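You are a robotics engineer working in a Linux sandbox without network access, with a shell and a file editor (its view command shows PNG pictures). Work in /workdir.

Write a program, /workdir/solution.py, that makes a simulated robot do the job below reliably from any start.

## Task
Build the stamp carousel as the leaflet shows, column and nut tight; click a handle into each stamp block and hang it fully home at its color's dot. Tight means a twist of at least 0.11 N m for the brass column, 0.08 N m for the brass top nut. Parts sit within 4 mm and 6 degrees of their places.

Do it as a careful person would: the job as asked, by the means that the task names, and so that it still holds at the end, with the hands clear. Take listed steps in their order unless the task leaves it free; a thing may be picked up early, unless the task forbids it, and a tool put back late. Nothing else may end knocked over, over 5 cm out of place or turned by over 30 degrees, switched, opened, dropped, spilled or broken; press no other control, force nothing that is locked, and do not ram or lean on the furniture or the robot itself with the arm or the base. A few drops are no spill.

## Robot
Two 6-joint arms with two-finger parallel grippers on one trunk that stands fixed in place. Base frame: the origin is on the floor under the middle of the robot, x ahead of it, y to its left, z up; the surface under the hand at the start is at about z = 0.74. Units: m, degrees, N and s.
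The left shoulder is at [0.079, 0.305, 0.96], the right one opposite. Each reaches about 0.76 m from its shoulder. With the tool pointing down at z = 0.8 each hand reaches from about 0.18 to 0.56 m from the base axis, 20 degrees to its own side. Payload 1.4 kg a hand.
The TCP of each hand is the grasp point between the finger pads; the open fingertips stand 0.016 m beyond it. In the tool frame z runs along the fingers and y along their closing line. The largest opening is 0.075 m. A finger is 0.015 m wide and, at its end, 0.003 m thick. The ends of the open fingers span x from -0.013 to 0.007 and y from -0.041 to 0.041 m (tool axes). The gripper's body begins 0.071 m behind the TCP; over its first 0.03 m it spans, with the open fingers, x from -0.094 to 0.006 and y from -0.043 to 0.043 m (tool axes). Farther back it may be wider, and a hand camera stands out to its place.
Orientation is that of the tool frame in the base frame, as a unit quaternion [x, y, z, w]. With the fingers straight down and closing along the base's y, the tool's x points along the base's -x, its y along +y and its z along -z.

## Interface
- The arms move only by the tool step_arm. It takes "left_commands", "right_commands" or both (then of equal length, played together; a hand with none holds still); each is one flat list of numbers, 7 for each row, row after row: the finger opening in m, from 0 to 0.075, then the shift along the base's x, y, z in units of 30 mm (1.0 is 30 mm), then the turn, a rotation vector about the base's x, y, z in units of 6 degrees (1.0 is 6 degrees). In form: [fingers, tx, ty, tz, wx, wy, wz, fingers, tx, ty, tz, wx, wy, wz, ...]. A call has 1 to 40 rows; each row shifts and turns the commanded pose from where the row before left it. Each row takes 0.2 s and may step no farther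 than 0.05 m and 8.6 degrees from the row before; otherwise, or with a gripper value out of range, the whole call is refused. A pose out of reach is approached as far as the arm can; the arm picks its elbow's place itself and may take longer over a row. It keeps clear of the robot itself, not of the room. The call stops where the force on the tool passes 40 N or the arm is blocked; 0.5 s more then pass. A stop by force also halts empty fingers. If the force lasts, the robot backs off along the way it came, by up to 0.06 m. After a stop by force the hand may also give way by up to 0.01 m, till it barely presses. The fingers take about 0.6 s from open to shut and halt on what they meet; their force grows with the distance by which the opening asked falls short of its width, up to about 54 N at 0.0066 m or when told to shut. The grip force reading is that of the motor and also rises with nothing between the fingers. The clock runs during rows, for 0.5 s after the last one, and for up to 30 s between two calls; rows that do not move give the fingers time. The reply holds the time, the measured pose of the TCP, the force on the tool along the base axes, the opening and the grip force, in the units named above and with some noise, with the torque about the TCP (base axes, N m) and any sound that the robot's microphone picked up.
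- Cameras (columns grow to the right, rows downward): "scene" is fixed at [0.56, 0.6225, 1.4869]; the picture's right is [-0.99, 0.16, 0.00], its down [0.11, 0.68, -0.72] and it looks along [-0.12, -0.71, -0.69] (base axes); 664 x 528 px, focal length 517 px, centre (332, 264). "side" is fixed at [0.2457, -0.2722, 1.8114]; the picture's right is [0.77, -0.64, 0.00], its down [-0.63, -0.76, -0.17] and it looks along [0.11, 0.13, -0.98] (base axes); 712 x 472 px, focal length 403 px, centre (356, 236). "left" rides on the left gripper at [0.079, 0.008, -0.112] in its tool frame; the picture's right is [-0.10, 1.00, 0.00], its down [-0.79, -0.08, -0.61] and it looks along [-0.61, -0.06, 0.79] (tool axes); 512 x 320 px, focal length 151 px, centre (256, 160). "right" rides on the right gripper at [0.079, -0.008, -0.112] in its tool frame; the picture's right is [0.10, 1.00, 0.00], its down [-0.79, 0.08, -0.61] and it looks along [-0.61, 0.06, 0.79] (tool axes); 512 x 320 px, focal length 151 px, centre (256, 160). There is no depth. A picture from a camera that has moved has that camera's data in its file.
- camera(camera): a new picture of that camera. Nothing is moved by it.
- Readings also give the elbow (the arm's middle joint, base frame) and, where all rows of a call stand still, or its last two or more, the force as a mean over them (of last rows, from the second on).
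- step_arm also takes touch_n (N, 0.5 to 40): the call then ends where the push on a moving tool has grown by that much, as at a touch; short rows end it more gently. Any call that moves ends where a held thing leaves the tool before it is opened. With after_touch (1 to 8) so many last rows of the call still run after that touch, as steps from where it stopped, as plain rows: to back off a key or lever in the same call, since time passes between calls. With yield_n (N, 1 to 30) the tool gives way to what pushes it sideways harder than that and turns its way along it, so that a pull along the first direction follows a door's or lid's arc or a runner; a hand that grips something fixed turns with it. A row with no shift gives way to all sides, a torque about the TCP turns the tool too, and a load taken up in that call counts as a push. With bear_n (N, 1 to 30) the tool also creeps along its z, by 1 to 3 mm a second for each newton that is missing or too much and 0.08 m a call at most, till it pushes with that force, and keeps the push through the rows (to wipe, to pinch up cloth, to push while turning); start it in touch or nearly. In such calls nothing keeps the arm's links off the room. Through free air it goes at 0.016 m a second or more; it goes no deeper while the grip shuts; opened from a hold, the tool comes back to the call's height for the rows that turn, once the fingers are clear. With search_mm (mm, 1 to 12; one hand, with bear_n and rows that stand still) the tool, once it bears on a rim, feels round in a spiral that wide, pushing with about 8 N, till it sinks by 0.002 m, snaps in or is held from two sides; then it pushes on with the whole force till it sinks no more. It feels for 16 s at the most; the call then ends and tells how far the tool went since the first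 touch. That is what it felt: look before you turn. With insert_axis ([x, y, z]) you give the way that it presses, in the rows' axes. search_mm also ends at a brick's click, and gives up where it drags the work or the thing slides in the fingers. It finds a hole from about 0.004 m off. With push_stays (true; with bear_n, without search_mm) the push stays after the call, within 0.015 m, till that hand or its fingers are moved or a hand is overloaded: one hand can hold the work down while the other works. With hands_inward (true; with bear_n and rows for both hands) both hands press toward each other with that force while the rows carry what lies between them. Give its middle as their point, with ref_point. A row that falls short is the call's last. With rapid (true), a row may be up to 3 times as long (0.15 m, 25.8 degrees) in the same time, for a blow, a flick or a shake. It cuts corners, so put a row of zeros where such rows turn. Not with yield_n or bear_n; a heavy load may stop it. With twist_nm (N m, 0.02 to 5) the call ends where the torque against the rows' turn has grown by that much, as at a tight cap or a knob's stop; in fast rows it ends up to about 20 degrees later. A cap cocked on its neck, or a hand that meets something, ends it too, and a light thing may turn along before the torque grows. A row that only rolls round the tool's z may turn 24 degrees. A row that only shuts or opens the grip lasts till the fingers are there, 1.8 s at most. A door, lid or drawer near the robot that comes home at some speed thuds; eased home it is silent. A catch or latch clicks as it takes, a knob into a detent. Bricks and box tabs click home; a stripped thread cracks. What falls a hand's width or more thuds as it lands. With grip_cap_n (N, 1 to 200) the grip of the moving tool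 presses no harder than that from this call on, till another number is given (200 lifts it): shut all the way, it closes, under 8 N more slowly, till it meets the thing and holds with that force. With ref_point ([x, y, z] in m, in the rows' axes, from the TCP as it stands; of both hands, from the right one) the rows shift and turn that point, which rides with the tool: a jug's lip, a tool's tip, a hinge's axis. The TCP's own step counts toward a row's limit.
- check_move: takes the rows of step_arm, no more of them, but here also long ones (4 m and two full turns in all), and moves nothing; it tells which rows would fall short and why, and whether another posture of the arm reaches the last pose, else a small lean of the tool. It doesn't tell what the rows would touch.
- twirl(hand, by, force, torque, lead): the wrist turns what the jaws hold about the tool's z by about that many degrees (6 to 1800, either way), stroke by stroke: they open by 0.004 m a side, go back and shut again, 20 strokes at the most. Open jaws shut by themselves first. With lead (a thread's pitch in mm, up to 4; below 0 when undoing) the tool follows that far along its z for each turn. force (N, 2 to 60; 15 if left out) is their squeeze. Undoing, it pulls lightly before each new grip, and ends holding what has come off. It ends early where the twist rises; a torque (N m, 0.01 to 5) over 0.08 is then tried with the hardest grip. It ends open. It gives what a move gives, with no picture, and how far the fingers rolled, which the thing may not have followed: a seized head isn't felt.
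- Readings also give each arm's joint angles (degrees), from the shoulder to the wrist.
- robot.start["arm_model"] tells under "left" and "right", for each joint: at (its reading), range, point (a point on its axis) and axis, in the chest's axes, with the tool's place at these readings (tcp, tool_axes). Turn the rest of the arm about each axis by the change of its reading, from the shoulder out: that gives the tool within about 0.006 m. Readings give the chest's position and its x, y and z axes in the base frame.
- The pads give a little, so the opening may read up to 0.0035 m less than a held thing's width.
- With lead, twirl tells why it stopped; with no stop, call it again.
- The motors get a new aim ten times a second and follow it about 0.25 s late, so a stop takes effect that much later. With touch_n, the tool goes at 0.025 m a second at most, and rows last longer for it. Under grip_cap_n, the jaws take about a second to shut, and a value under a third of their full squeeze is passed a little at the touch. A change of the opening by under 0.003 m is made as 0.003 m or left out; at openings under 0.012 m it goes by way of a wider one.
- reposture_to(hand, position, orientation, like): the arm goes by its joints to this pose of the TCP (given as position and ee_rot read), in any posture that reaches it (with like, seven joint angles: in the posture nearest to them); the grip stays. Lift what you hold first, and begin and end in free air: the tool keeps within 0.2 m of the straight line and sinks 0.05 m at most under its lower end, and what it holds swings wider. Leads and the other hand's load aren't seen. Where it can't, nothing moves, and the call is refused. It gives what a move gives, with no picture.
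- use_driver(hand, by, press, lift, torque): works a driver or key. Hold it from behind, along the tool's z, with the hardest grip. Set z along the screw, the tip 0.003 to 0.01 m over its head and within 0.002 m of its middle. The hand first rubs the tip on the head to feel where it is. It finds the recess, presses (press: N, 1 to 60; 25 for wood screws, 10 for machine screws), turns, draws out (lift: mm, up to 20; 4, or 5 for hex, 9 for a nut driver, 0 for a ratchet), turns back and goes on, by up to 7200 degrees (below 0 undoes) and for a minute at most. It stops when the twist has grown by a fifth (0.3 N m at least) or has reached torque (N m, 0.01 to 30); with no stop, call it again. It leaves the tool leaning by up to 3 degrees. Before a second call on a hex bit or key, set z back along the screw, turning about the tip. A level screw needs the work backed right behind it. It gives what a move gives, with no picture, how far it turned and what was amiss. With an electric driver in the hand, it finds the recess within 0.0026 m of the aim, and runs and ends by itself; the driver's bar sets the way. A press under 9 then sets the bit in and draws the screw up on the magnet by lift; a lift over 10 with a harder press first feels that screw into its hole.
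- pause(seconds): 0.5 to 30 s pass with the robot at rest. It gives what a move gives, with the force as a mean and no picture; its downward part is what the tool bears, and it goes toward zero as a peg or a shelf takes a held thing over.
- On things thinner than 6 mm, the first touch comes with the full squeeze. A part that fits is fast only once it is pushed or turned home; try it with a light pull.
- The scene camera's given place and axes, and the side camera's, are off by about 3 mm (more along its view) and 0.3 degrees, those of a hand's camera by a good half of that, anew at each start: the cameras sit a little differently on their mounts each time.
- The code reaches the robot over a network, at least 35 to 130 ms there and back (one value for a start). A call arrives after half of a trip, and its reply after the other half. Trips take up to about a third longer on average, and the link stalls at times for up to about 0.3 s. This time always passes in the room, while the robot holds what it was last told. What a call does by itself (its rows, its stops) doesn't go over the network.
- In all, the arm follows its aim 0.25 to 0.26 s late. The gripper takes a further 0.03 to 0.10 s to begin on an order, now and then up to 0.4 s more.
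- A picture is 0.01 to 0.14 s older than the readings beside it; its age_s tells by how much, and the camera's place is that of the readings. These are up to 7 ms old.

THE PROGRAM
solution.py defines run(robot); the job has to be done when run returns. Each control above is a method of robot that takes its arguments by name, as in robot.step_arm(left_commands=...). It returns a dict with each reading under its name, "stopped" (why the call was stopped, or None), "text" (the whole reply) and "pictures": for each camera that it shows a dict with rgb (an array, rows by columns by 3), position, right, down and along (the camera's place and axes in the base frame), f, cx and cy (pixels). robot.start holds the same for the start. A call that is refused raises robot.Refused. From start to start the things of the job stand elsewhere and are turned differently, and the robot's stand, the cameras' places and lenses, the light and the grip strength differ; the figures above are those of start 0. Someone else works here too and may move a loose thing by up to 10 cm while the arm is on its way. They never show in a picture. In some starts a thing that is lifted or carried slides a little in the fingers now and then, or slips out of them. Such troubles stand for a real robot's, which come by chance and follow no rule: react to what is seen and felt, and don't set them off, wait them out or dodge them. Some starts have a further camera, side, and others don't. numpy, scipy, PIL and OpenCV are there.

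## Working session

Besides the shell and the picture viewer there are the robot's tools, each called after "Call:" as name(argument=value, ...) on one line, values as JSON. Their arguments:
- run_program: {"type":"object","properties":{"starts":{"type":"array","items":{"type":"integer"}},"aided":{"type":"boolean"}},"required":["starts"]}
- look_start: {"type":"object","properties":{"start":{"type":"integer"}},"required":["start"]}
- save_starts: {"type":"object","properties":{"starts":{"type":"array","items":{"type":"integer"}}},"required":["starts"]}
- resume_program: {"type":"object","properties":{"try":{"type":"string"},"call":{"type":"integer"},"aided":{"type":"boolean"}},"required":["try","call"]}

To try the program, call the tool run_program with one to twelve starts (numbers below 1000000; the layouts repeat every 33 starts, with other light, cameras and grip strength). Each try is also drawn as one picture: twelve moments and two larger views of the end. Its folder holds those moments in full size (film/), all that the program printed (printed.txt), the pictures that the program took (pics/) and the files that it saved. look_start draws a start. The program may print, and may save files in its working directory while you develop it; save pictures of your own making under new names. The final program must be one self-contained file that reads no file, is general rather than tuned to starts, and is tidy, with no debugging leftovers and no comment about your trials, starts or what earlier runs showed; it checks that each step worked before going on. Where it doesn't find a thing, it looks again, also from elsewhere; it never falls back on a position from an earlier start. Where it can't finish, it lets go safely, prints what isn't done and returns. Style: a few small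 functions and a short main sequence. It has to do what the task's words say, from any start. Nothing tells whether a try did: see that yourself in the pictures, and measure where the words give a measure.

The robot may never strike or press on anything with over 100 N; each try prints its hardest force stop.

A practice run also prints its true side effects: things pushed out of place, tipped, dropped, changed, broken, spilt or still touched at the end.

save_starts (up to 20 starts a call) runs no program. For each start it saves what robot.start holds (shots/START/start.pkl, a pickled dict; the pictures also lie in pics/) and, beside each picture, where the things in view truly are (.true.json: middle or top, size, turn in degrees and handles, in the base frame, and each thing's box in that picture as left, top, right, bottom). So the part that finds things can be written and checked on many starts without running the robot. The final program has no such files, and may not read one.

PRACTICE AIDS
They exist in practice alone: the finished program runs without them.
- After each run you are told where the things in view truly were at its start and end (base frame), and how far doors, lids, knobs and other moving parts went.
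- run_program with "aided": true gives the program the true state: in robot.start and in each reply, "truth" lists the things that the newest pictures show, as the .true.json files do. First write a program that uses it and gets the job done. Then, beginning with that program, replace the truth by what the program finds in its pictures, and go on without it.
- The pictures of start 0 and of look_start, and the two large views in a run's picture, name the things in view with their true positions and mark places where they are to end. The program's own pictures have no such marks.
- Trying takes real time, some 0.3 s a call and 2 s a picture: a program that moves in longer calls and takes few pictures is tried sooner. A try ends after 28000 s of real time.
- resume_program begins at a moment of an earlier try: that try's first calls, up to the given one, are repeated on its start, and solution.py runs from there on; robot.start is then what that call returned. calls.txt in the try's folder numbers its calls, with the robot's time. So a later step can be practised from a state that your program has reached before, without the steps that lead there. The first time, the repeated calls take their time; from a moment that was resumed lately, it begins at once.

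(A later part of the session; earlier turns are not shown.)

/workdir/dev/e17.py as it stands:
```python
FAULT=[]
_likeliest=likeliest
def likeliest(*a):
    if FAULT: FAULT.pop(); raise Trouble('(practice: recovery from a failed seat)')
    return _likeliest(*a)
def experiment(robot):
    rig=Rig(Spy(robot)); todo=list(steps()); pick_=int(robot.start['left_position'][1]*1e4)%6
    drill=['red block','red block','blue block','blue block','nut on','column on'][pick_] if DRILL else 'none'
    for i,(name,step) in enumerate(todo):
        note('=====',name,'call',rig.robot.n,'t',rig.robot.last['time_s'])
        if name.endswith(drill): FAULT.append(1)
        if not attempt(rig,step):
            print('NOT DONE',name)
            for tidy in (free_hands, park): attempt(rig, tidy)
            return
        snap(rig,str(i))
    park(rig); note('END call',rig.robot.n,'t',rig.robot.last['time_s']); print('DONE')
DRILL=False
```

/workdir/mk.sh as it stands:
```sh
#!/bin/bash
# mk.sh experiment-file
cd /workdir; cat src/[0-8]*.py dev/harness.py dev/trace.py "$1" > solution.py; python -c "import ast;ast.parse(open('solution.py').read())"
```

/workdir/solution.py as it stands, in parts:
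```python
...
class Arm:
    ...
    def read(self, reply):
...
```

```bash
cd /workdir && cat tmp/f2.txt; ./mk.sh dev/e17.py && cp -r src old/src_run035 && python -c "import ast;ast.parse(open('solution.py').read())"
```

```text
   slow left red stamp 3 [ 0.307 -0.031  0.849] [0.515 0.132 0.873]
      gaps 40 40 40 40 40 40 40 40 40 40 40 40 40 40 40 40 28 24 24 24 26 29 29
   slow left handle 2 [ 0.301 -0.194  0.857] [0.519 0.191 0.836]
      gaps 40 40 40 40 40 39 40 32 40 40 36 34 40 40 33 28 24 22
   slow left None 3 [0.22 0.35 0.95] [0.288 0.231 0.895]
      gaps 40 40 40 40 40 40 33 30 25 21 19 17 15
   slow left orange stamp 4 [0.404 0.264 0.849] [0.458 0.035 0.873]
      gaps 37 40 40 40 34 29 28 27 36 37 40 40 40 40 40 40 40 40 33 22 23 24 23 21
gre:L1 foo:R7 red:L5 han:R1 redS:L4 han:RL3 purS:L3 han:RL3 bluS:L3 han:RL3 greS:L3 han:RL3 yelS:R4 han:RL5 oraS:L3
```

Call:
run_program(starts=[29,144,155,164,157,162,150,138,153,154,148,136], aided=true)

```text
start 29: the program ran to its end; ended at 922 s after 419 calls; force stops 0; side effects: none; picture: runs/035_start29/film.png
truly, at the start (base frame, m): carousel foot middle [0.505, -0.059, 0.755], turned -154.0 degrees; slotted wheel middle [0.729, -0.494, 0.751], turned 38.0 degrees; red stamp block middle [0.685, 0.119, 0.75], turned 174.0 degrees; orange stamp block middle [0.502, 0.258, 0.75], turned -167.0 degrees; yellow stamp block middle [0.693, -0.001, 0.75], turned -5.0 degrees; green stamp block middle [0.458, 0.096, 0.75], turned -151.0 degrees; blue stamp block middle [0.61, 0.109, 0.75], turned -98.0 degrees; purple stamp block middle [0.567, 0.274, 0.75], turned 129.0 degrees; brass column middle [0.643, -0.164, 0.754], turned 91.0 degrees; brass top nut middle [0.546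, -0.539, 0.752], turned 125.0 degrees; stamp handle middle [0.435, -0.19, 0.752], turned -40.0 degrees; stamp handle middle [0.433, -0.315, 0.774], turned -87.0 degrees; stamp handle middle [0.435, -0.37, 0.774], turned -87.0 degrees; stamp handle middle [0.572, -0.215, 0.752], turned -141.0 degrees; stamp handle middle [0.488, -0.312, 0.774], turned -87.0 degrees; stamp handle middle [0.584, -0.389, 0.752], turned -105.0 degrees
truly, at the end (base frame, m): carousel foot middle [0.428, 0.144, 0.755], turned -148.0 degrees; slotted wheel middle [0.755, -0.502, 0.751], turned 39.0 degrees; red stamp block middle [0.685, 0.119, 0.75], turned 174.0 degrees; orange stamp block middle [0.502, 0.258, 0.75], turned -167.0 degrees; yellow stamp block middle [0.693, -0.001, 0.75], turned -5.0 degrees; green stamp block middle [0.452, 0.37, 0.75], turned -114.0 degrees; blue stamp block middle [0.61, 0.109, 0.75], turned -98.0 degrees; purple stamp block middle [0.567, 0.274, 0.75], turned 129.0 degrees; brass column middle [0.428, 0.144, 0.819], turned -68.0 degrees; brass top nut middle [0.546, -0.539, 0.752], turned 125.0 degrees; stamp handle middle [0.435, -0.19, 0.752], turned -40.0 degrees; stamp handle middle [0.433, -0.315, 0.774], turned -87.0 degrees; stamp handle middle [0.435, -0.37, 0.774], turned -87.0 degrees; stamp handle middle [0.572, -0.215, 0.752], turned -141.0 degrees; stamp handle middle [0.488, -0.312, 0.774], turned -87.0 degrees; stamp handle middle [0.584, -0.389, 0.752], turned -105.0 degrees
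Trouble: the right hand missed its hold
Trouble: the left arm stopped: stopped in row 6 (left hand): the arm was blocked; the commanded pose is now the measured one
Trouble: the right hand missed its hold
Trouble: no hand can take the wheel where it belongs
Trouble: no hand can take the wheel where it belongs
Trouble: no hand can take the wheel where it belongs
Trouble: no hand can take the wheel where it belongs
Trouble: no hand can take the wheel where it belongs
Trouble: no hand can take the wheel where it belongs
Trouble: no hand can take the wheel where it belongs
NOT DONE put the wheel on

start 144: the program ran to its end; ended at 2330 s after 1321 calls; force stops 0; side effects: none; picture: runs/035_start144/film.png
truly, at the start (base frame, m): carousel foot middle [0.639, -0.102, 0.755], turned 81.0 degrees; slotted wheel middle [0.62, -0.452, 0.751], turned -76.0 degrees; red stamp block middle [0.737, 0.167, 0.75], turned -16.0 degrees; orange stamp block middle [0.489, 0.393, 0.75], turned 82.0 degrees; yellow stamp block middle [0.514, 0.06, 0.75], turned -75.0 degrees; green stamp block middle [0.516, -0.008, 0.75], turned -60.0 degrees; blue stamp block middle [0.395, 0.127, 0.75], turned -141.0 degrees; purple stamp block middle [0.741, 0.245, 0.75], turned -11.0 degrees; brass column middle [0.397, -0.009, 0.754], turned 59.0 degrees; brass top nut middle [0.622, -0.209, 0.752], turned -62.0 degrees; stamp handle middle [0.43, -0.111, 0.752], turned 32.0 degrees; stamp handle middle [0.392, -0.31, 0.774], turned -90.0 degrees; stamp handle middle [0.422, -0.469, 0.752], turned -172.0 degrees; stamp handle middle [0.548, -0.279, 0.752], turned 175.0 degrees; stamp handle middle [0.493, -0.321, 0.752], turned -2.0 degrees; stamp handle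 middle [0.49, -0.436, 0.752], turned -100.0 degrees
truly, at the end (base frame, m): carousel foot middle [0.408, 0.138, 0.755], turned 104.0 degrees; slotted wheel middle [0.409, 0.138, 0.856], turned -18.0 degrees; red stamp block middle [0.391, 0.086, 0.809], turned 8.0 degrees; orange stamp block middle [0.355, 0.126, 0.809], turned 69.0 degrees; yellow stamp block middle [0.371, 0.177, 0.809], turned -38.0 degrees; green stamp block middle [0.425, 0.19, 0.809], turned 11.0 degrees; blue stamp block middle [0.462, 0.15, 0.809], turned 4.0 degrees; purple stamp block middle [0.445, 0.097, 0.809], turned -7.0 degrees; brass column middle [0.408, 0.138, 0.819], turned -112.0 degrees; brass top nut middle [0.408, 0.138, 0.88], turned -13.0 degrees; stamp handle middle [0.355, 0.126, 0.841], turned 29.0 degrees; stamp handle middle [0.391, 0.086, 0.841], turned 122.0 degrees; stamp handle middle [0.445, 0.097, 0.841], turned -139.0 degrees; stamp handle middle [0.371, 0.177, 0.841], turned -25.0 degrees; stamp handle middle [0.462, 0.15, 0.841], turned 28.0 degrees; stamp handle middle [0.425, 0.19, 0.841], turned 128.0 degrees
Trouble: the handle does not go in
Trouble: the right arm stopped: stopped in row 6 (right hand): the held thing left the tool; the commanded pose is now the measured one
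Trouble: the handle does not click into the blue block
DONE

start 155: the program ran to its end; ended at 2478 s after 1426 calls; force stops 0; side effects: none; picture: runs/035_start155/film.png
truly, at the start (base frame, m): carousel foot middle [0.557, -0.064, 0.755], turned 3.0 degrees; slotted wheel middle [0.576, -0.456, 0.751], turned -11.0 degrees; red stamp block middle [0.671, 0.224, 0.75], turned -108.0 degrees; orange stamp block middle [0.498, 0.378, 0.75], turned 17.0 degrees; yellow stamp block middle [0.53, 0.067, 0.75], turned -148.0 degrees; green stamp block middle [0.457, 0.117, 0.75], turned 143.0 degrees; blue stamp block middle [0.565, 0.176, 0.75], turned 139.0 degrees; purple stamp block middle [0.761, 0.298, 0.75], turned -155.0 degrees; brass column middle [0.619, -0.235, 0.754], turned -114.0 degrees; brass top nut middle [0.378, -0.459, 0.752], turned 163.0 degrees; stamp handle middle [0.392, -0.139, 0.752], turned 114.0 degrees; stamp handle middle [0.392, -0.26, 0.774], turned -90.0 degrees; stamp handle middle [0.323, -0.322, 0.752], turned -165.0 degrees; stamp handle middle [0.527, -0.186, 0.752], turned 137.0 degrees; stamp handle middle [0.529, -0.276, 0.752], turned 38.0 degrees; stamp handle middle [0.406, -0.389, 0.752], turned 97.0 degrees
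truly, at the end (base frame, m): carousel foot middle [0.407, 0.138, 0.755], turned 29.0 degrees; slotted wheel middle [0.407, 0.138, 0.856], turned 60.0 degrees; red stamp block middle [0.455, 0.111, 0.809], turned -141.0 degrees; orange stamp block middle [0.409, 0.083, 0.809], turned -45.0 degrees; yellow stamp block middle [0.36, 0.111, 0.809], turned -90.0 degrees; green stamp block middle [0.359, 0.167, 0.809], turned 143.0 degrees; blue stamp block middle [0.406, 0.193, 0.809], turned -2.0 degrees; purple stamp block middle [0.454, 0.166, 0.809], turned -143.0 degrees; brass column middle [0.407, 0.138, 0.819], turned 107.0 degrees; brass top nut middle [0.407, 0.138, 0.88], turned 54.0 degrees; stamp handle middle [0.406, 0.193, 0.841], turned 71.0 degrees; stamp handle middle [0.36, 0.111, 0.841], turned 117.0 degrees; stamp handle middle [0.454, 0.166, 0.841], turned -80.0 degrees; stamp handle middle [0.409, 0.083, 0.841], turned -96.0 degrees; stamp handle middle [0.455, 0.111, 0.841], turned -169.0 degrees; stamp handle middle [0.359, 0.167, 0.841], turned -164.0 degrees
Trouble: the right arm stopped: stopped in row 10 (right hand): the held thing left the tool; the commanded pose is now the measured one
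Trouble: the handle does not go in
Trouble: the right arm stopped: stopped in row 10 (right hand): the held thing left the tool; the commanded pose is now the measured one
Trouble: the handle does not go in
DONE

start 164: the program ran to its end; ended at 2597 s after 1330 calls; force stops 0; side effects: wj handle on the floor; picture: runs/035_start164/film.png
truly, at the start (base frame, m): carousel foot middle [0.516, -0.151, 0.755], turned 111.0 degrees; slotted wheel middle [0.729, -0.484, 0.751], turned 0.0 degrees; red stamp block middle [0.635, 0.091, 0.75], turned -98.0 degrees; orange stamp block middle [0.502, 0.257, 0.75], turned -24.0 degrees; yellow stamp block middle [0.575, 0.046, 0.75], turned -74.0 degrees; green stamp block middle [0.551, -0.019, 0.75], turned 57.0 degrees; blue stamp block middle [0.422, 0.049, 0.75], turned -119.0 degrees; purple stamp block middle [0.704, 0.255, 0.75], turned 33.0 degrees; brass column middle [0.679, -0.121, 0.754], turned 103.0 degrees; brass top nut middle [0.525, -0.536, 0.752], turned -43.0 degrees; stamp handle middle [0.442, -0.305, 0.774], turned -90.0 degrees; stamp handle middle [0.398, -0.371, 0.755], turned -150.0 degrees; stamp handle middle [0.403, -0.525, 0.752], turned -26.0 degrees; stamp handle middle [0.583, -0.302, 0.752], turned 96.0 degrees; stamp handle middle [0.498, -0.36, 0.774], turned -90.0 degrees; stamp handle middle [0.47, -0.539, 0.752], turned 74.0 degrees
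truly, at the end (base frame, m): carousel foot middle [0.43, 0.141, 0.755], turned 128.0 degrees; slotted wheel middle [0.431, 0.141, 0.856], turned 78.0 degrees; red stamp block middle [0.485, 0.13, 0.809], turned -100.0 degrees; orange stamp block middle [0.449, 0.089, 0.809], turned -64.0 degrees; yellow stamp block middle [0.452, -0.048, 0.75], turned 140.0 degrees; green stamp block middle [0.377, 0.152, 0.809], turned 105.0 degrees; blue stamp block middle [0.413, 0.193, 0.809], turned -65.0 degrees; purple stamp block middle [0.467, 0.182, 0.809], turned 22.0 degrees; brass column middle [0.43, 0.141, 0.819], turned -21.0 degrees; brass top nut middle [0.43, 0.141, 0.88], turned -84.0 degrees; stamp handle middle [0.467, 0.182, 0.841], turned -53.0 degrees; stamp handle middle [0.377, 0.152, 0.841], turned 68.0 degrees; stamp handle middle [0.449, 0.089, 0.841], turned 174.0 degrees; stamp handle middle [0.537, 0.682, 0.012], turned -172.0 degrees; stamp handle middle [0.485, 0.13, 0.841], turned -55.0 degrees; stamp handle middle [0.413, 0.193, 0.841], turned -89.0 degrees
Trouble: the red block is not where it should be
Trouble: the handle does not go in
Trouble: the left arm stopped: stopped in row 35 (left hand): the held thing left the tool; the commanded pose is now the measured one
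Trouble: the right arm stopped: stopped in row 5 (right hand): the held thing left the tool; the commanded pose is now the measured one
Trouble: the handle is not where it should be
Trouble: the handle is not to be seen
Trouble: no hand can take the handle where it belongs
Trouble: no hand can take the handle where it belongs
Trouble: the handle is not to be seen
Trouble: no hand can take the handle where it belongs
Trouble: no hand can take the handle where it belongs
Trouble: no hand can take the handle where it belongs
Trouble: no hand can take the handle where it belongs
NOT DONE click a handle into the yellow block

start 157: the program ran to its end; ended at 1940 s after 1125 calls; force stops 0; side effects: none; picture: runs/035_start157/film.png
truly, at the start (base frame, m): carousel foot middle [0.585, 0.022, 0.755], turned -70.0 degrees; slotted wheel middle [0.629, -0.301, 0.751], turned -107.0 degrees; red stamp block middle [0.573, 0.199, 0.75], turned 44.0 degrees; orange stamp block middle [0.42, 0.443, 0.75], turned 161.0 degrees; yellow stamp block middle [0.463, 0.134, 0.75], turned -159.0 degrees; green stamp block middle [0.458, 0.199, 0.75], turned -158.0 degrees; blue stamp block middle [0.342, 0.223, 0.75], turned 180.0 degrees; purple stamp block middle [0.545, 0.276, 0.75], turned -14.0 degrees; brass column middle [0.416, 0.011, 0.754], turned 150.0 degrees; brass top nut middle [0.433, -0.06, 0.752], turned 92.0 degrees; stamp handle middle [0.364, -0.059, 0.752], turned -88.0 degrees; stamp handle middle [0.302, -0.114, 0.752], turned -154.0 degrees; stamp handle middle [0.288, -0.25, 0.752], turned 85.0 degrees; stamp handle middle [0.493, -0.131, 0.752], turned 151.0 degrees; stamp handle middle [0.408, -0.234, 0.774], turned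 -93.0 degrees; stamp handle middle [0.405, -0.289, 0.774], turned -93.0 degrees
truly, at the end (base frame, m): carousel foot middle [0.444, 0.137, 0.755], turned -88.0 degrees; slotted wheel middle [0.443, 0.137, 0.856], turned -62.0 degrees; red stamp block middle [0.395, 0.112, 0.809], turned -174.0 degrees; orange stamp block middle [0.396, 0.165, 0.809], turned 113.0 degrees; yellow stamp block middle [0.446, 0.192, 0.809], turned -144.0 degrees; green stamp block middle [0.492, 0.161, 0.809], turned -124.0 degrees; blue stamp block middle [0.49, 0.108, 0.809], turned 166.0 degrees; purple stamp block middle [0.441, 0.082, 0.809], turned -14.0 degrees; brass column middle [0.444, 0.137, 0.819], turned 28.0 degrees; brass top nut middle [0.444, 0.137, 0.88], turned 30.0 degrees; stamp handle middle [0.446, 0.192, 0.841], turned -121.0 degrees; stamp handle middle [0.49, 0.108, 0.841], turned 97.0 degrees; stamp handle middle [0.441, 0.082, 0.841], turned -65.0 degrees; stamp handle middle [0.396, 0.165, 0.841], turned -155.0 degrees; stamp handle middle [0.395, 0.112, 0.841], turned -79.0 degrees; stamp handle middle [0.492, 0.161, 0.841], turned 10.0 degrees
Trouble: the left arm stopped: stopped in row 6 (left hand): the arm was blocked; the commanded pose is now the measured one
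Trouble: the right arm stopped: stopped in row 6 (right hand): the held thing left the tool; the commanded pose is now the measured one
Trouble: the handle does not go in
DONE

start 162: the program ran to its end; ended at 2418 s after 1437 calls; force stops 0; side effects: none; picture: runs/035_start162/film.png
truly, at the start (base frame, m): carousel foot middle [0.476, -0.095, 0.755], turned 1.0 degrees; slotted wheel middle [0.569, -0.432, 0.751], turned 149.0 degrees; red stamp block middle [0.539, 0.09, 0.75], turned 100.0 degrees; orange stamp block middle [0.41, 0.265, 0.75], turned 47.0 degrees; yellow stamp block middle [0.482, 0.017, 0.75], turned 62.0 degrees; green stamp block middle [0.383, 0.05, 0.75], turned 128.0 degrees; blue stamp block middle [0.523, 0.19, 0.75], turned -49.0 degrees; purple stamp block middle [0.394, 0.342, 0.75], turned -95.0 degrees; brass column middle [0.513, -0.263, 0.754], turned 7.0 degrees; brass top nut middle [0.326, -0.478, 0.752], turned -147.0 degrees; stamp handle middle [0.284, -0.188, 0.751], turned 48.0 degrees; stamp handle middle [0.225, -0.188, 0.752], turned 56.0 degrees; stamp handle middle [0.239, -0.349, 0.752], turned -92.0 degrees; stamp handle middle [0.389, -0.258, 0.752], turned -7.0 degrees; stamp handle middle [0.433, -0.373, 0.752], turned 94.0 degrees; stamp handle middle [0.348, -0.365, 0.774], turned -90.0 degrees
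truly, at the end (base frame, m): carousel foot middle [0.405, 0.135, 0.755], turned 27.0 degrees; slotted wheel middle [0.405, 0.134, 0.856], turned -134.0 degrees; red stamp block middle [0.367, 0.173, 0.809], turned -43.0 degrees; orange stamp block middle [0.418, 0.187, 0.809], turned 39.0 degrees; yellow stamp block middle [0.458, 0.149, 0.809], turned 172.0 degrees; green stamp block middle [0.444, 0.095, 0.809], turned -5.0 degrees; blue stamp block middle [0.391, 0.081, 0.809], turned 160.0 degrees; purple stamp block middle [0.353, 0.119, 0.809], turned -79.0 degrees; brass column middle [0.405, 0.135, 0.819], turned -129.0 degrees; brass top nut middle [0.405, 0.135, 0.88], turned -65.0 degrees; stamp handle middle [0.444, 0.095, 0.841], turned 44.0 degrees; stamp handle middle [0.458, 0.149, 0.841], turned 45.0 degrees; stamp handle middle [0.353, 0.119, 0.841], turned -39.0 degrees; stamp handle middle [0.391, 0.081, 0.841], turned 40.0 degrees; stamp handle middle [0.418, 0.187, 0.841], turned 161.0 degrees; stamp handle middle [0.367, 0.173, 0.841], turned -98.0 degrees
Trouble: the handle does not go in
Trouble: the handle does not go in
Trouble: the handle does not go in
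DONE

start 150: the program ran to its end; ended at 1699 s after 1009 calls; force stops 0; side effects: none; picture: runs/035_start150/film.png
truly, at the start (base frame, m): carousel foot middle [0.426, -0.082, 0.755], turned -93.0 degrees; slotted wheel middle [0.54, -0.408, 0.751], turned 73.0 degrees; red stamp block middle [0.479, 0.14, 0.75], turned -82.0 degrees; orange stamp block middle [0.368, 0.317, 0.75], turned 47.0 degrees; yellow stamp block middle [0.477, 0.029, 0.75], turned -121.0 degrees; green stamp block middle [0.317, -0.034, 0.75], turned -140.0 degrees; blue stamp block middle [0.318, 0.062, 0.75], turned 160.0 degrees; purple stamp block middle [0.329, 0.23, 0.75], turned 135.0 degrees; brass column middle [0.53, -0.095, 0.754], turned -134.0 degrees; brass top nut middle [0.414, -0.464, 0.752], turned 163.0 degrees; stamp handle middle [0.244, -0.267, 0.752], turned 60.0 degrees; stamp handle middle [0.215, -0.358, 0.752], turned -140.0 degrees; stamp handle middle [0.284, -0.407, 0.752], turned 161.0 degrees; stamp handle middle [0.389, -0.246, 0.774], turned -100.0 degrees; stamp handle middle [0.38, -0.3, 0.774], turned -100.0 degrees; stamp handle middle [0.347, -0.474, 0.752], turned 32.0 degrees
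truly, at the end (base frame, m): carousel foot middle [0.42, 0.149, 0.755], turned -89.0 degrees; slotted wheel middle [0.42, 0.149, 0.856], turned 154.0 degrees; red stamp block middle [0.444, 0.199, 0.809], turned -97.0 degrees; orange stamp block middle [0.475, 0.154, 0.809], turned 149.0 degrees; yellow stamp block middle [0.449, 0.103, 0.809], turned -123.0 degrees; green stamp block middle [0.395, 0.1, 0.809], turned 175.0 degrees; blue stamp block middle [0.365, 0.145, 0.809], turned -154.0 degrees; purple stamp block middle [0.388, 0.194, 0.809], turned 114.0 degrees; brass column middle [0.42, 0.149, 0.819], turned -160.0 degrees; brass top nut middle [0.42, 0.149, 0.88], turned -23.0 degrees; stamp handle middle [0.475, 0.154, 0.841], turned -23.0 degrees; stamp handle middle [0.395, 0.1, 0.841], turned -27.0 degrees; stamp handle middle [0.444, 0.199, 0.841], turned 145.0 degrees; stamp handle middle [0.365, 0.145, 0.841], turned -3.0 degrees; stamp handle middle [0.449, 0.103, 0.841], turned -101.0 degrees; stamp handle middle [0.388, 0.194, 0.841], turned -113.0 degrees
Trouble: the handle does not go in
DONE

start 138: the program ran to its end; ended at 2505 s after 1313 calls; force stops 0; side effects: none; picture: runs/035_start138/film.png
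truly, at the start (base frame, m): carousel foot middle [0.625, -0.121, 0.755], turned -79.0 degrees; slotted wheel middle [0.735, -0.414, 0.751], turned -65.0 degrees; red stamp block middle [0.658, 0.04, 0.75], turned 118.0 degrees; orange stamp block middle [0.404, 0.221, 0.75], turned -4.0 degrees; yellow stamp block middle [0.474, -0.071, 0.75], turned 98.0 degrees; green stamp block middle [0.486, 0.034, 0.75], turned 146.0 degrees; blue stamp block middle [0.574, 0.129, 0.75], turned -135.0 degrees; purple stamp block middle [0.635, 0.257, 0.75], turned -152.0 degrees; brass column middle [0.445, -0.165, 0.753], turned 111.0 degrees; brass top nut middle [0.518, -0.602, 0.752], turned -113.0 degrees; stamp handle middle [0.406, -0.053, 0.752], turned -58.0 degrees; stamp handle middle [0.394, -0.257, 0.752], turned 71.0 degrees; stamp handle middle [0.365, -0.394, 0.752], turned 127.0 degrees; stamp handle middle [0.514, -0.105, 0.751], turned 174.0 degrees; stamp handle middle [0.521, -0.309, 0.774], turned -86.0 degrees; stamp handle middle [0.525, -0.363, 0.774], turned -86.0 degrees
truly, at the end (base frame, m): carousel foot middle [0.425, 0.15, 0.755], turned -66.0 degrees; slotted wheel middle [0.425, 0.15, 0.856], turned 39.0 degrees; red stamp block middle [0.459, 0.106, 0.809], turned 111.0 degrees; orange stamp block middle [0.406, 0.099, 0.809], turned -2.0 degrees; yellow stamp block middle [0.371, 0.143, 0.809], turned 99.0 degrees; green stamp block middle [0.391, 0.193, 0.809], turned 65.0 degrees; blue stamp block middle [0.444, 0.202, 0.809], turned -20.0 degrees; purple stamp block middle [0.48, 0.157, 0.809], turned -91.0 degrees; brass column middle [0.425, 0.15, 0.819], turned -55.0 degrees; brass top nut middle [0.425, 0.15, 0.88], turned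 -29.0 degrees; stamp handle middle [0.444, 0.202, 0.841], turned 172.0 degrees; stamp handle middle [0.371, 0.143, 0.841], turned 135.0 degrees; stamp handle middle [0.406, 0.099, 0.841], turned -114.0 degrees; stamp handle middle [0.391, 0.193, 0.841], turned 14.0 degrees; stamp handle middle [0.48, 0.157, 0.841], turned -9.0 degrees; stamp handle middle [0.459, 0.106, 0.841], turned -40.0 degrees
Trouble: the right arm stopped: stopped in row 6 (right hand): the arm was blocked; the commanded pose is now the measured one
Trouble: the blue block is not where it should be
Trouble: the left hand cannot reach [0.574 0.179 0.856]
Trouble: the left hand cannot reach [0.569 0.19  0.819]
Trouble: the left arm stopped: stopped in row 30 (left hand): the held thing left the tool; the commanded pose is now the measured one
Trouble: the right arm stopped: out of reach
Trouble: the handle is not where it should be
DONE

start 153: the program ran to its end; ended at 1834 s after 968 calls; force stops 0; side effects: none; picture: runs/035_start153/film.png
truly, at the start (base frame, m): carousel foot middle [0.556, -0.212, 0.755], turned 46.0 degrees; slotted wheel middle [0.617, -0.593, 0.751], turned -60.0 degrees; red stamp block middle [0.567, 0.139, 0.75], turned 131.0 degrees; orange stamp block middle [0.404, 0.112, 0.75], turned -141.0 degrees; yellow stamp block middle [0.587, 0.001, 0.75], turned 45.0 degrees; green stamp block middle [0.519, -0.039, 0.75], turned 91.0 degrees; blue stamp block middle [0.37, 0.038, 0.75], turned -158.0 degrees; purple stamp block middle [0.677, 0.234, 0.75], turned -104.0 degrees; brass column middle [0.698, -0.038, 0.754], turned -46.0 degrees; brass top nut middle [0.467, -0.565, 0.752], turned -28.0 degrees; stamp handle middle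 [0.417, -0.274, 0.752], turned -107.0 degrees; stamp handle middle [0.354, -0.37, 0.751], turned 121.0 degrees; stamp handle middle [0.362, -0.536, 0.752], turned -61.0 degrees; stamp handle middle [0.493, -0.362, 0.751], turned -31.0 degrees; stamp handle middle [0.448, -0.41, 0.774], turned -90.0 degrees; stamp handle middle [0.461, -0.497, 0.757], turned -124.0 degrees
truly, at the end (base frame, m): carousel foot middle [0.407, -0.131, 0.755], turned -46.0 degrees; slotted wheel middle [0.407, -0.132, 0.856], turned 18.0 degrees; red stamp block middle [0.423, -0.184, 0.809], turned -178.0 degrees; orange stamp block middle [0.37, -0.172, 0.809], turned 159.0 degrees; yellow stamp block middle [0.354, -0.12, 0.809], turned 8.0 degrees; green stamp block middle [0.389, -0.08, 0.809], turned 85.0 degrees; blue stamp block middle [0.446, -0.091, 0.809], turned -171.0 degrees; purple stamp block middle [0.461, -0.143, 0.809], turned 147.0 degrees; brass column middle [0.407, -0.131, 0.819], turned 168.0 degrees; brass top nut middle [0.407, -0.131, 0.88], turned -178.0 degrees; stamp handle middle [0.461, -0.143, 0.841], turned -116.0 degrees; stamp handle middle [0.354, -0.12, 0.841], turned 145.0 degrees; stamp handle middle [0.37, -0.172, 0.841], turned -149.0 degrees; stamp handle middle [0.389, -0.08, 0.841], turned -143.0 degrees; stamp handle middle [0.423, -0.184, 0.841], turned 13.0 degrees; stamp handle middle [0.446, -0.091, 0.841], turned -171.0 degrees
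DONE

start 154: the program ran to its end; ended at 2188 s after 1274 calls; force stops 0; side effects: none; picture: runs/035_start154/film.png
truly, at the start (base frame, m): carousel foot middle [0.524, -0.111, 0.755], turned -3.0 degrees; slotted wheel middle [0.634, -0.417, 0.751], turned -7.0 degrees; red stamp block middle [0.576, 0.229, 0.75], turned -162.0 degrees; orange stamp block middle [0.45, 0.336, 0.75], turned -77.0 degrees; yellow stamp block middle [0.501, 0.073, 0.75], turned -2.0 degrees; green stamp block middle [0.403, 0.034, 0.75], turned -55.0 degrees; blue stamp block middle [0.307, 0.188, 0.75], turned -128.0 degrees; purple stamp block middle [0.563, 0.321, 0.75], turned -150.0 degrees; brass column middle [0.641, -0.041, 0.754], turned -67.0 degrees; brass top nut middle [0.304, -0.387, 0.752], turned 26.0 degrees; stamp handle middle [0.306, -0.113, 0.752], turned 151.0 degrees; stamp handle middle [0.271, -0.261, 0.752], turned -108.0 degrees; stamp handle middle [0.271, -0.306, 0.751], turned 74.0 degrees; stamp handle middle [0.387, -0.08, 0.752], turned 164.0 degrees; stamp handle middle [0.398, -0.26, 0.774], turned -90.0 degrees; stamp handle middle [0.42, -0.374, 0.752], turned -104.0 degrees
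truly, at the end (base frame, m): carousel foot middle [0.407, 0.161, 0.755], turned 29.0 degrees; slotted wheel middle [0.408, 0.161, 0.856], turned 56.0 degrees; red stamp block middle [0.452, 0.13, 0.809], turned 73.0 degrees; orange stamp block middle [0.403, 0.106, 0.809], turned -124.0 degrees; yellow stamp block middle [0.359, 0.136, 0.809], turned -33.0 degrees; green stamp block middle [0.362, 0.192, 0.809], turned -42.0 degrees; blue stamp block middle [0.41, 0.215, 0.809], turned -100.0 degrees; purple stamp block middle [0.456, 0.185, 0.809], turned 178.0 degrees; brass column middle [0.407, 0.161, 0.819], turned -176.0 degrees; brass top nut middle [0.407, 0.161, 0.88], turned 157.0 degrees; stamp handle middle [0.359, 0.136, 0.841], turned -49.0 degrees; stamp handle middle [0.41, 0.215, 0.841], turned -118.0 degrees; stamp handle middle [0.456, 0.185, 0.841], turned 46.0 degrees; stamp handle middle [0.403, 0.106, 0.841], turned -158.0 degrees; stamp handle middle [0.452, 0.13, 0.841], turned -30.0 degrees; stamp handle middle [0.362, 0.192, 0.841], turned -152.0 degrees
Trouble: the handle does not go in
Trouble: the left arm stopped: out of reach
Trouble: the left arm stopped: out of reach
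Trouble: the left arm stopped: out of reach
DONE

start 148: the program ran to its end; ended at 1683 s after 902 calls; force stops 0; side effects: none; picture: runs/035_start148/film.png
truly, at the start (base frame, m): carousel foot middle [0.346, -0.148, 0.755], turned -177.0 degrees; slotted wheel middle [0.58, -0.346, 0.751], turned -2.0 degrees; red stamp block middle [0.601, 0.09, 0.75], turned 7.0 degrees; orange stamp block middle [0.379, 0.29, 0.75], turned 55.0 degrees; yellow stamp block middle [0.479, 0.042, 0.75], turned -63.0 degrees; green stamp block middle [0.329, -0.032, 0.75], turned -66.0 degrees; blue stamp block middle [0.389, 0.034, 0.75], turned -179.0 degrees; purple stamp block middle [0.572, 0.252, 0.75], turned 170.0 degrees; brass column middle [0.631, -0.07, 0.754], turned -145.0 degrees; brass top nut middle [0.567, -0.546, 0.752], turned -26.0 degrees; stamp handle middle [0.301, -0.32, 0.752], turned -89.0 degrees; stamp handle middle [0.284, -0.394, 0.752], turned 131.0 degrees; stamp handle middle [0.361, -0.571, 0.752], turned 33.0 degrees; stamp handle middle [0.398, -0.305, 0.774], turned -90.0 degrees; stamp handle middle [0.444, -0.372, 0.752], turned 107.0 degrees; stamp handle middle [0.462, -0.501, 0.752], turned -59.0 degrees
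truly, at the end (base frame, m): carousel foot middle [0.406, 0.164, 0.755], turned -138.0 degrees; slotted wheel middle [0.407, 0.164, 0.856], turned 49.0 degrees; red stamp block middle [0.449, 0.129, 0.809], turned -7.0 degrees; orange stamp block middle [0.396, 0.111, 0.809], turned -7.0 degrees; yellow stamp block middle [0.355, 0.146, 0.809], turned 11.0 degrees; green stamp block middle [0.365, 0.199, 0.809], turned -52.0 degrees; blue stamp block middle [0.416, 0.218, 0.809], turned -149.0 degrees; purple stamp block middle [0.458, 0.183, 0.809], turned -175.0 degrees; brass column middle [0.406, 0.164, 0.819], turned -30.0 degrees; brass top nut middle [0.406, 0.164, 0.88], turned 107.0 degrees; stamp handle middle [0.355, 0.146, 0.841], turned -63.0 degrees; stamp handle middle [0.416, 0.218, 0.841], turned -4.0 degrees; stamp handle middle [0.458, 0.183, 0.841], turned -97.0 degrees; stamp handle middle [0.449, 0.129, 0.841], turned 1.0 degrees; stamp handle middle [0.365, 0.199, 0.841], turned 173.0 degrees; stamp handle middle [0.396, 0.111, 0.841], turned -152.0 degrees
Trouble: the purple block is not where it should be
DONE

start 136: the program ran to its end; ended at 1742 s after 959 calls; force stops 0; side effects: none; picture: runs/035_start136/film.png
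truly, at the start (base frame, m): carousel foot middle [0.362, -0.016, 0.755], turned -92.0 degrees; slotted wheel middle [0.619, -0.354, 0.751], turned 78.0 degrees; red stamp block middle [0.521, 0.199, 0.75], turned -159.0 degrees; orange stamp block middle [0.401, 0.33, 0.75], turned -80.0 degrees; yellow stamp block middle [0.496, 0.066, 0.75], turned 21.0 degrees; green stamp block middle [0.358, 0.1, 0.75], turned -141.0 degrees; blue stamp block middle [0.313, 0.195, 0.75], turned 167.0 degrees; purple stamp block middle [0.474, 0.324, 0.75], turned 25.0 degrees; brass column middle [0.51, -0.034, 0.754], turned -65.0 degrees; brass top nut middle [0.484, -0.504, 0.752], turned 24.0 degrees; stamp handle middle [0.289, -0.138, 0.752], turned 96.0 degrees; stamp handle middle [0.298, -0.256, 0.755], turned 173.0 degrees; stamp handle middle [0.395, -0.411, 0.752], turned -86.0 degrees; stamp handle middle [0.403, -0.115, 0.752], turned -175.0 degrees; stamp handle middle [0.398, -0.26, 0.774], turned -90.0 degrees; stamp handle middle [0.409, -0.351, 0.751], turned -46.0 degrees
truly, at the end (base frame, m): carousel foot middle [0.394, 0.147, 0.755], turned -69.0 degrees; slotted wheel middle [0.395, 0.148, 0.856], turned 135.0 degrees; red stamp block middle [0.433, 0.187, 0.809], turned 100.0 degrees; orange stamp block middle [0.448, 0.134, 0.809], turned -91.0 degrees; yellow stamp block middle [0.408, 0.094, 0.809], turned 130.0 degrees; green stamp block middle [0.355, 0.11, 0.809], turned 122.0 degrees; blue stamp block middle [0.341, 0.161, 0.809], turned 161.0 degrees; purple stamp block middle [0.379, 0.201, 0.809], turned 43.0 degrees; brass column middle [0.394, 0.147, 0.819], turned -45.0 degrees; brass top nut middle [0.394, 0.147, 0.88], turned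 63.0 degrees; stamp handle middle [0.379, 0.201, 0.841], turned -40.0 degrees; stamp handle middle [0.355, 0.11, 0.841], turned -29.0 degrees; stamp handle middle [0.448, 0.134, 0.841], turned -149.0 degrees; stamp handle middle [0.433, 0.187, 0.841], turned 166.0 degrees; stamp handle middle [0.341, 0.161, 0.841], turned -47.0 degrees; stamp handle middle [0.408, 0.094, 0.841], turned -97.0 degrees
Trouble: the right arm stopped: stopped in row 5 (right hand): the held thing left the tool; the commanded pose is now the measured one
DONE
```

```bash
cd /workdir; cat dev/trace.py | head -70; grep -n -B12 -m3 "TROUBLE" runs/035_start29/notes.txt | cut -c1-230 | head -60
```

```text
# ---- tracing
def traced(name, after=None):
    f = globals()[name]
    def g(*a, **k):
        rig = next((x if isinstance(x, Rig) else x.rig if isinstance(x, Arm) else x.holder.rig for x in a if isinstance(x, (Rig, Arm)) or isinstance(x, Part) and x.holder), None)
        t = time.process_time(); head = f"#{rig.robot.n} t={rig.robot.last['time_s']:.0f} {name} " + ' '.join(x.name[0].upper() if isinstance(x, Arm) else x.kind for x in a if isinstance(x, (Arm, Part)))
        if not after: note(head)
        r = f(*a, **k)
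        if after: note('  ' + head, after(r, *a, **k), '(%.1fs)' % (time.process_time() - t))
        return r
    globals()[name] = g
def mm(v): return '[' + ' '.join('%.1f' % (x * 1000) for x in v) + ']'
def holdstr(h): return 's%.0f tilt%d at%s o%.0f c%.1f' % (h.height * 1000, h.tilt, mm(spot(h.mount, h.height)[::2]), h.opening * 1000, h.cost)
def nearest_truth(rig, part):
    c = spot(part.pose, part.shape.height / 2); key = part.kind.replace(' block', ' stamp')
    if 'stamp' in part.kind: c = spot(part.pose, 0.0105)
    ts = [t for t in rig.robot.truth or [] if key in t['name']]
    if not ts: return ''
    t = min(ts, key=lambda t: norm(np.array(t['centre']) - c))
    return 'true-' + mm(c - t['centre']) + ' tilt %.1f/%d' % (angle(axis(part.pose), UP), t['tilt'])
_measured = measured
def measured(rig, part, views, least=0.25):
    t = time.process_time(); before = part.pose; r = _measured(rig, part, views, least); d = part.middle - spot(before, part.shape.middle)
    s = 'sc %.2f d%s r%.1f ' % (part.score, mm(d), np.degrees(norm(rotvec(part.pose @ inverse(before)))))
    if part.holder: s += 'in hand %s a%s ' % (mm(spot(part.mount, part.holder.hold.height)), np.round(axis(part.mount), 2))
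    else: s += 'at ' + mm(spot(part.pose)) + ' '
    note(f'  #{rig.robot.n} meas {part.kind}', s + nearest_truth(rig, part), '' if r else 'FAILED'); return r
traced('route', lambda r, *a: 'cost %.1f ' % r[0] + ' | '.join(arm.name[0].upper() + ' ' + holdstr(h) for arm, h in r[1]))
for _n in ('pick', 'hand_over', 'put', 'seat', 'survey', 'move'): traced(_n)
def snap(rig, name):
    checkpoint(rig, name)
def run(robot):
    try: experiment(robot)
    except Exception: traceback.print_exc(limit=-3, file=sys.stdout); note(traceback.format_exc())
7-#22 t=47 pick L green block
8-  #24 meas green block sc 0.82 d[-0.2 -5.4 -0.1] r0.2 at [460.3 87.8 740.1] true-[2.3 -8.2 0.6] tilt 0.1/0 
9-  #26 meas green block sc 0.80 d[-0.0 0.3 -0.1] r0.0 at [460.3 88.1 740.0] true-[2.3 -7.9 0.5] tilt 0.2/0 
10-  #30 meas green block sc 0.70 d[-1.4 -1.9 0.4] r0.0 in hand [-5.7 -2.3 4.7] a[ 0.01 -0.   -1.  ] true-[2.3 -5.9 0.3] tilt 0.4/1 
11-#30 t=89 put L
12-  #32 meas green block sc 0.44 d[0.0 0.3 -0.1] r0.2 in hand [-5.8 -2.0 4.8] a[ 0.01 -0.   -1.  ] true-[2.0 -5.4 -0.1] tilt 0.7/1 
13-  #38 meas green block sc 0.79 d[0.6 0.9 -0.1] r0.1 at [453.6 365.0 739.9] true-[1.6 -5.0 0.4] tilt 0.0/0 
14-#38 t=102 move foot
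15-  #38 t=102 route foot cost 7.9 R s26 tilt30 at[-1.0 17.0] o27 c6.4 (0.3s)
16-#38 t=102 pick R foot
17-  #41 meas foot sc 0.33 d[6.2 -1.2 0.1] r0.0 at [514.5 -64.0 740.0] true-[-33.4 -50.0 0.0] tilt 0.6/0 
18-  #43 meas foot sc 0.41 d[3.9 2.6 -0.0] r0.0 at [518.4 -61.4 740.0] true-[-29.5 -47.4 -0.0] tilt 0.6/0 
19:TROUBLE the right hand missed its hold
--
29-  #70 meas nut sc 0.76 d[-0.4 -0.1 0.0] r0.5 at [549.2 -544.9 740.1] true-[3.2 -5.9 0.1] tilt 0.1/0 
30-  #70 meas handle sc 0.66 d[0.1 -0.1 -0.3] r0.6 at [593.7 -241.7 751.8] true-[3.1 -3.8 -0.0] tilt 89.7/90 
31-  #70 meas handle sc 0.61 d[-0.1 0.8 0.6] r1.3 at [459.4 -212.3 752.5] true-[1.6 -3.6 0.9] tilt 89.3/90 
32-  #70 meas handle sc 0.50 d[-0.3 0.1 0.3] r0.4 at [579.1 -422.7 753.3] true-[2.4 -5.1 1.3] tilt 90.1/90 
33-  #70 meas handle sc 0.50 d[-0.2 0.1 0.4] r0.7 at [437.9 -375.1 745.8] true-[2.7 -4.8 1.3] tilt 0.7/0 
34-  #70 meas handle sc 0.51 d[-0.4 -0.2 0.9] r1.0 at [490.5 -318.4 746.2] true-[2.4 -5.4 1.7] tilt 1.9/0 
35-  #70 meas handle sc 0.50 d[-0.0 -0.9 0.6] r0.6 at [434.9 -320.3 746.1] true-[1.8 -5.1 1.6] tilt 0.3/0 
36-#70 t=157 move foot
37-  #70 t=157 route foot cost 7.9 L s26 tilt30 at[-1.0 17.0] o27 c6.4 (0.1s)
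38-#70 t=157 pick L foot
39-  #72 meas foot sc 0.97 d[-0.5 -0.9 -0.1] r0.2 at [550.8 -19.7 739.6] true-[2.9 -5.7 -0.4] tilt 0.4/0 
40-  #74 meas foot sc 0.95 d[-0.0 0.4 -0.0] r0.2 at [550.8 -19.4 739.6] true-[2.9 -5.4 -0.4] tilt 0.2/0 
41:TROUBLE the left arm stopped: stopped in row 6 (left hand): the arm was blocked; the commanded pose is now the measured one
--
106-CHECKPOINT 2 call 271
107-===== put the wheel on call 271 t 542.4
108-  #271 t=542 route wheel cost 30.0  (0.2s)
109-  #271 t=542 route wheel cost 21.4 R s15 tilt56 at[-1.0 17.0] o46 c5.8 (0.5s)
110-  #271 t=542 route wheel cost 3.7 L s15 tilt20 at[-1.0 11.0] o46 c3.1 (0.6s)
111-  #271 t=542 route wheel cost 21.5 R s15 tilt56 at[-1.0 17.0] o46 c5.8 (0.5s)
112-  #271 t=542 route wheel cost 3.1 L s15 tilt10 at[-4.0 11.0] o46 c2.9 (0.6s)
113-  #271 t=542 route wheel cost 21.3 R s15 tilt56 at[-1.0 17.0] o46 c5.8 (0.5s)
114-  #271 t=542 route wheel cost 3.7 L s15 tilt20 at[-1.0 11.0] o46 c3.1 (1.2s)
115-#271 t=542 pick R wheel
116-  #274 meas wheel sc 0.66 d[0.3 -0.9 0.1] r1.1 at [733.2 -501.5 740.5] true-[4.4 -7.6 0.5] tilt 0.8/0 
117-  #277 meas wheel sc 0.42 d[1.5 0.1 0.2] r3.4 at [734.8 -501.4 740.7] true-[5.9 -7.5 0.7] tilt 0.7/0 
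118:TROUBLE the right hand missed its hold
```

```bash
cd /workdir && cat dev/calls.py dev/v23.py; python dev/calls.py 035_start29 272 281 | cut -c1-200; python dev/calls.py 035_start29 74 79 | cut -c1-200;
```

```text
from lib import *
run,a,b=sys.argv[1],int(sys.argv[2]),int(sys.argv[3]); ims=[]
for i,(nm,k,r) in enumerate(readlog(run)):
    j=i+int(os.environ.get('OFF',0))
    if j>b: break
    if j<a: continue
    if nm=='camera':
        print(j,'camera',k['camera']); ims.append(label(gam(r['pictures'][k['camera']]['rgb']),str(j)))
    elif nm!='start':
        h='left' if 'left_commands' in k or k.get('hand')=='left' else 'right'; c=np.reshape(k.get(h+'_commands',[0]*7),(-1,7))
        print(j,nm[:4],h[0],'n%d'%len(c),'o%.0f'%(c[-1,0]*1e3),'d',np.round(c[:,1:4].sum(0)*30,1),'->',np.round(np.array(r[h+'_position'])*1e3,1),'w%.1f'%(r[h+'_grip_width']*1e3),'F',r[h+'_ft_force'],'Tz',r[h+'_ft_torque'][2],'t%.0f'%r['time_s'],(r['stopped'] or '')[:60],*[l for l in r['text'].split('\n') if l.startswith('heard')])
if ims: save(tile(ims[-6:],3),'calls.png')
"""zoomed hand pictures: run:call ..."""
from lib import *
want={}
for a in sys.argv[1:]: r,c=a.split(':'); want.setdefault(r,[]).append(int(c))
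ims=[]
for run,cs in want.items():
    for j,(nm,k,x) in enumerate(readlog(run.replace('/','_start'))):
        if j in cs and nm=='camera':
            im=gam(x['pictures'][k['camera']]['rgb']); h=int(os.environ.get('H',55))
            if k['camera']!='scene': cx=256+(0 if k['camera']=='left' else 0); im=im[160-h-10:160+h-10,cx-h:cx+h]
            ims.append(label(cv2.resize(im,(260,260),interpolation=cv2.INTER_CUBIC),f'{run}#{j} {k["camera"]}'))
        if j>max(cs): break
save(tile(ims,5),'n1.png')
272 step l n17 o50 d [-212.6  218.3   42.3] -> [215.5 355.5 953.7] w49.9 F [1.3, -0.2, -0.3] Tz 0.05 t553 
273 step r n19 o46 d [ 465.4 -143.2 -178.9] -> [ 684.1 -482.7  780.3] w46.0 F [-4.3, 1.0, 0.5] Tz 0.01 t557 
274 camera right
275 step r n7 o46 d [ 20.3  -8.8 -14.1] -> [ 707.2 -492.8  767.2] w46.0 F [-3.6, 1.2, 1.1] Tz -0.05 t560 
276 step r n2 o46 d [-3.5  4.4 -3.7] -> [ 704.9 -490.2  765.4] w46.0 F [1.1, 0.7, 0.7] Tz -0.01 t561 
277 camera right
278 step r n12 o46 d [ 21.8  -2.5 -15.8] -> [ 717.2 -492.1  727.4] w46.0 F [3.4, -0.3, -0.2] Tz 0.0 t564 
279 step r n6 o46 d [ 7.9 -2.6 23.2] -> [ 731.  -496.   764.1] w46.0 F [-2.5, 0.9, 0.3] Tz -0.01 t566 
280 step r n4 o46 d [ -5.7   1.8 -13.5] -> [ 726.7 -494.6  754.6] w46.0 F [-2.7, 1.3, 0.9] Tz -0.02 t567 
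281 step r n2 o46 d [-3.5 -0.3 -2.9] -> [ 722.4 -493.7  747.9] w46.0 F [1.9, -1.1, -0.3] Tz -0.02 t568 
74 camera left
75 step l n5 o27 d [  9.6  -8.  -21.6] -> [535.  -18.7 788.6] w27.3 F [-2.0, 1.3, 0.5] Tz -0.02 t171 
76 step l n1 o0 d [0. 0. 0.] -> [537.4 -18.2 788.2] w6.8 F [-0.9, 1.0, -0.4] Tz -0.04 t172 
77 step l n6 o0 d [ 39.6 -27.4  76.4] -> [541.  -21.  794.3] w6.8 F [0.0, 0.4, -9.8] Tz 0.06 t174 
78 step l n6 o0 d [-5.7  4.2 48.6] -> [516.5  -6.7 790. ] w6.8 F [0.4, 0.2, -6.2] Tz 0.01 t176 stopped in row 6 (left hand): the arm was blocked; the comma
79 step l n6 o0 d [-2.3  1.5 50. ] -> [506.    0.4 806.5] w6.8 F [2.2, -0.5, -12.2] Tz 0.01 t178 
```

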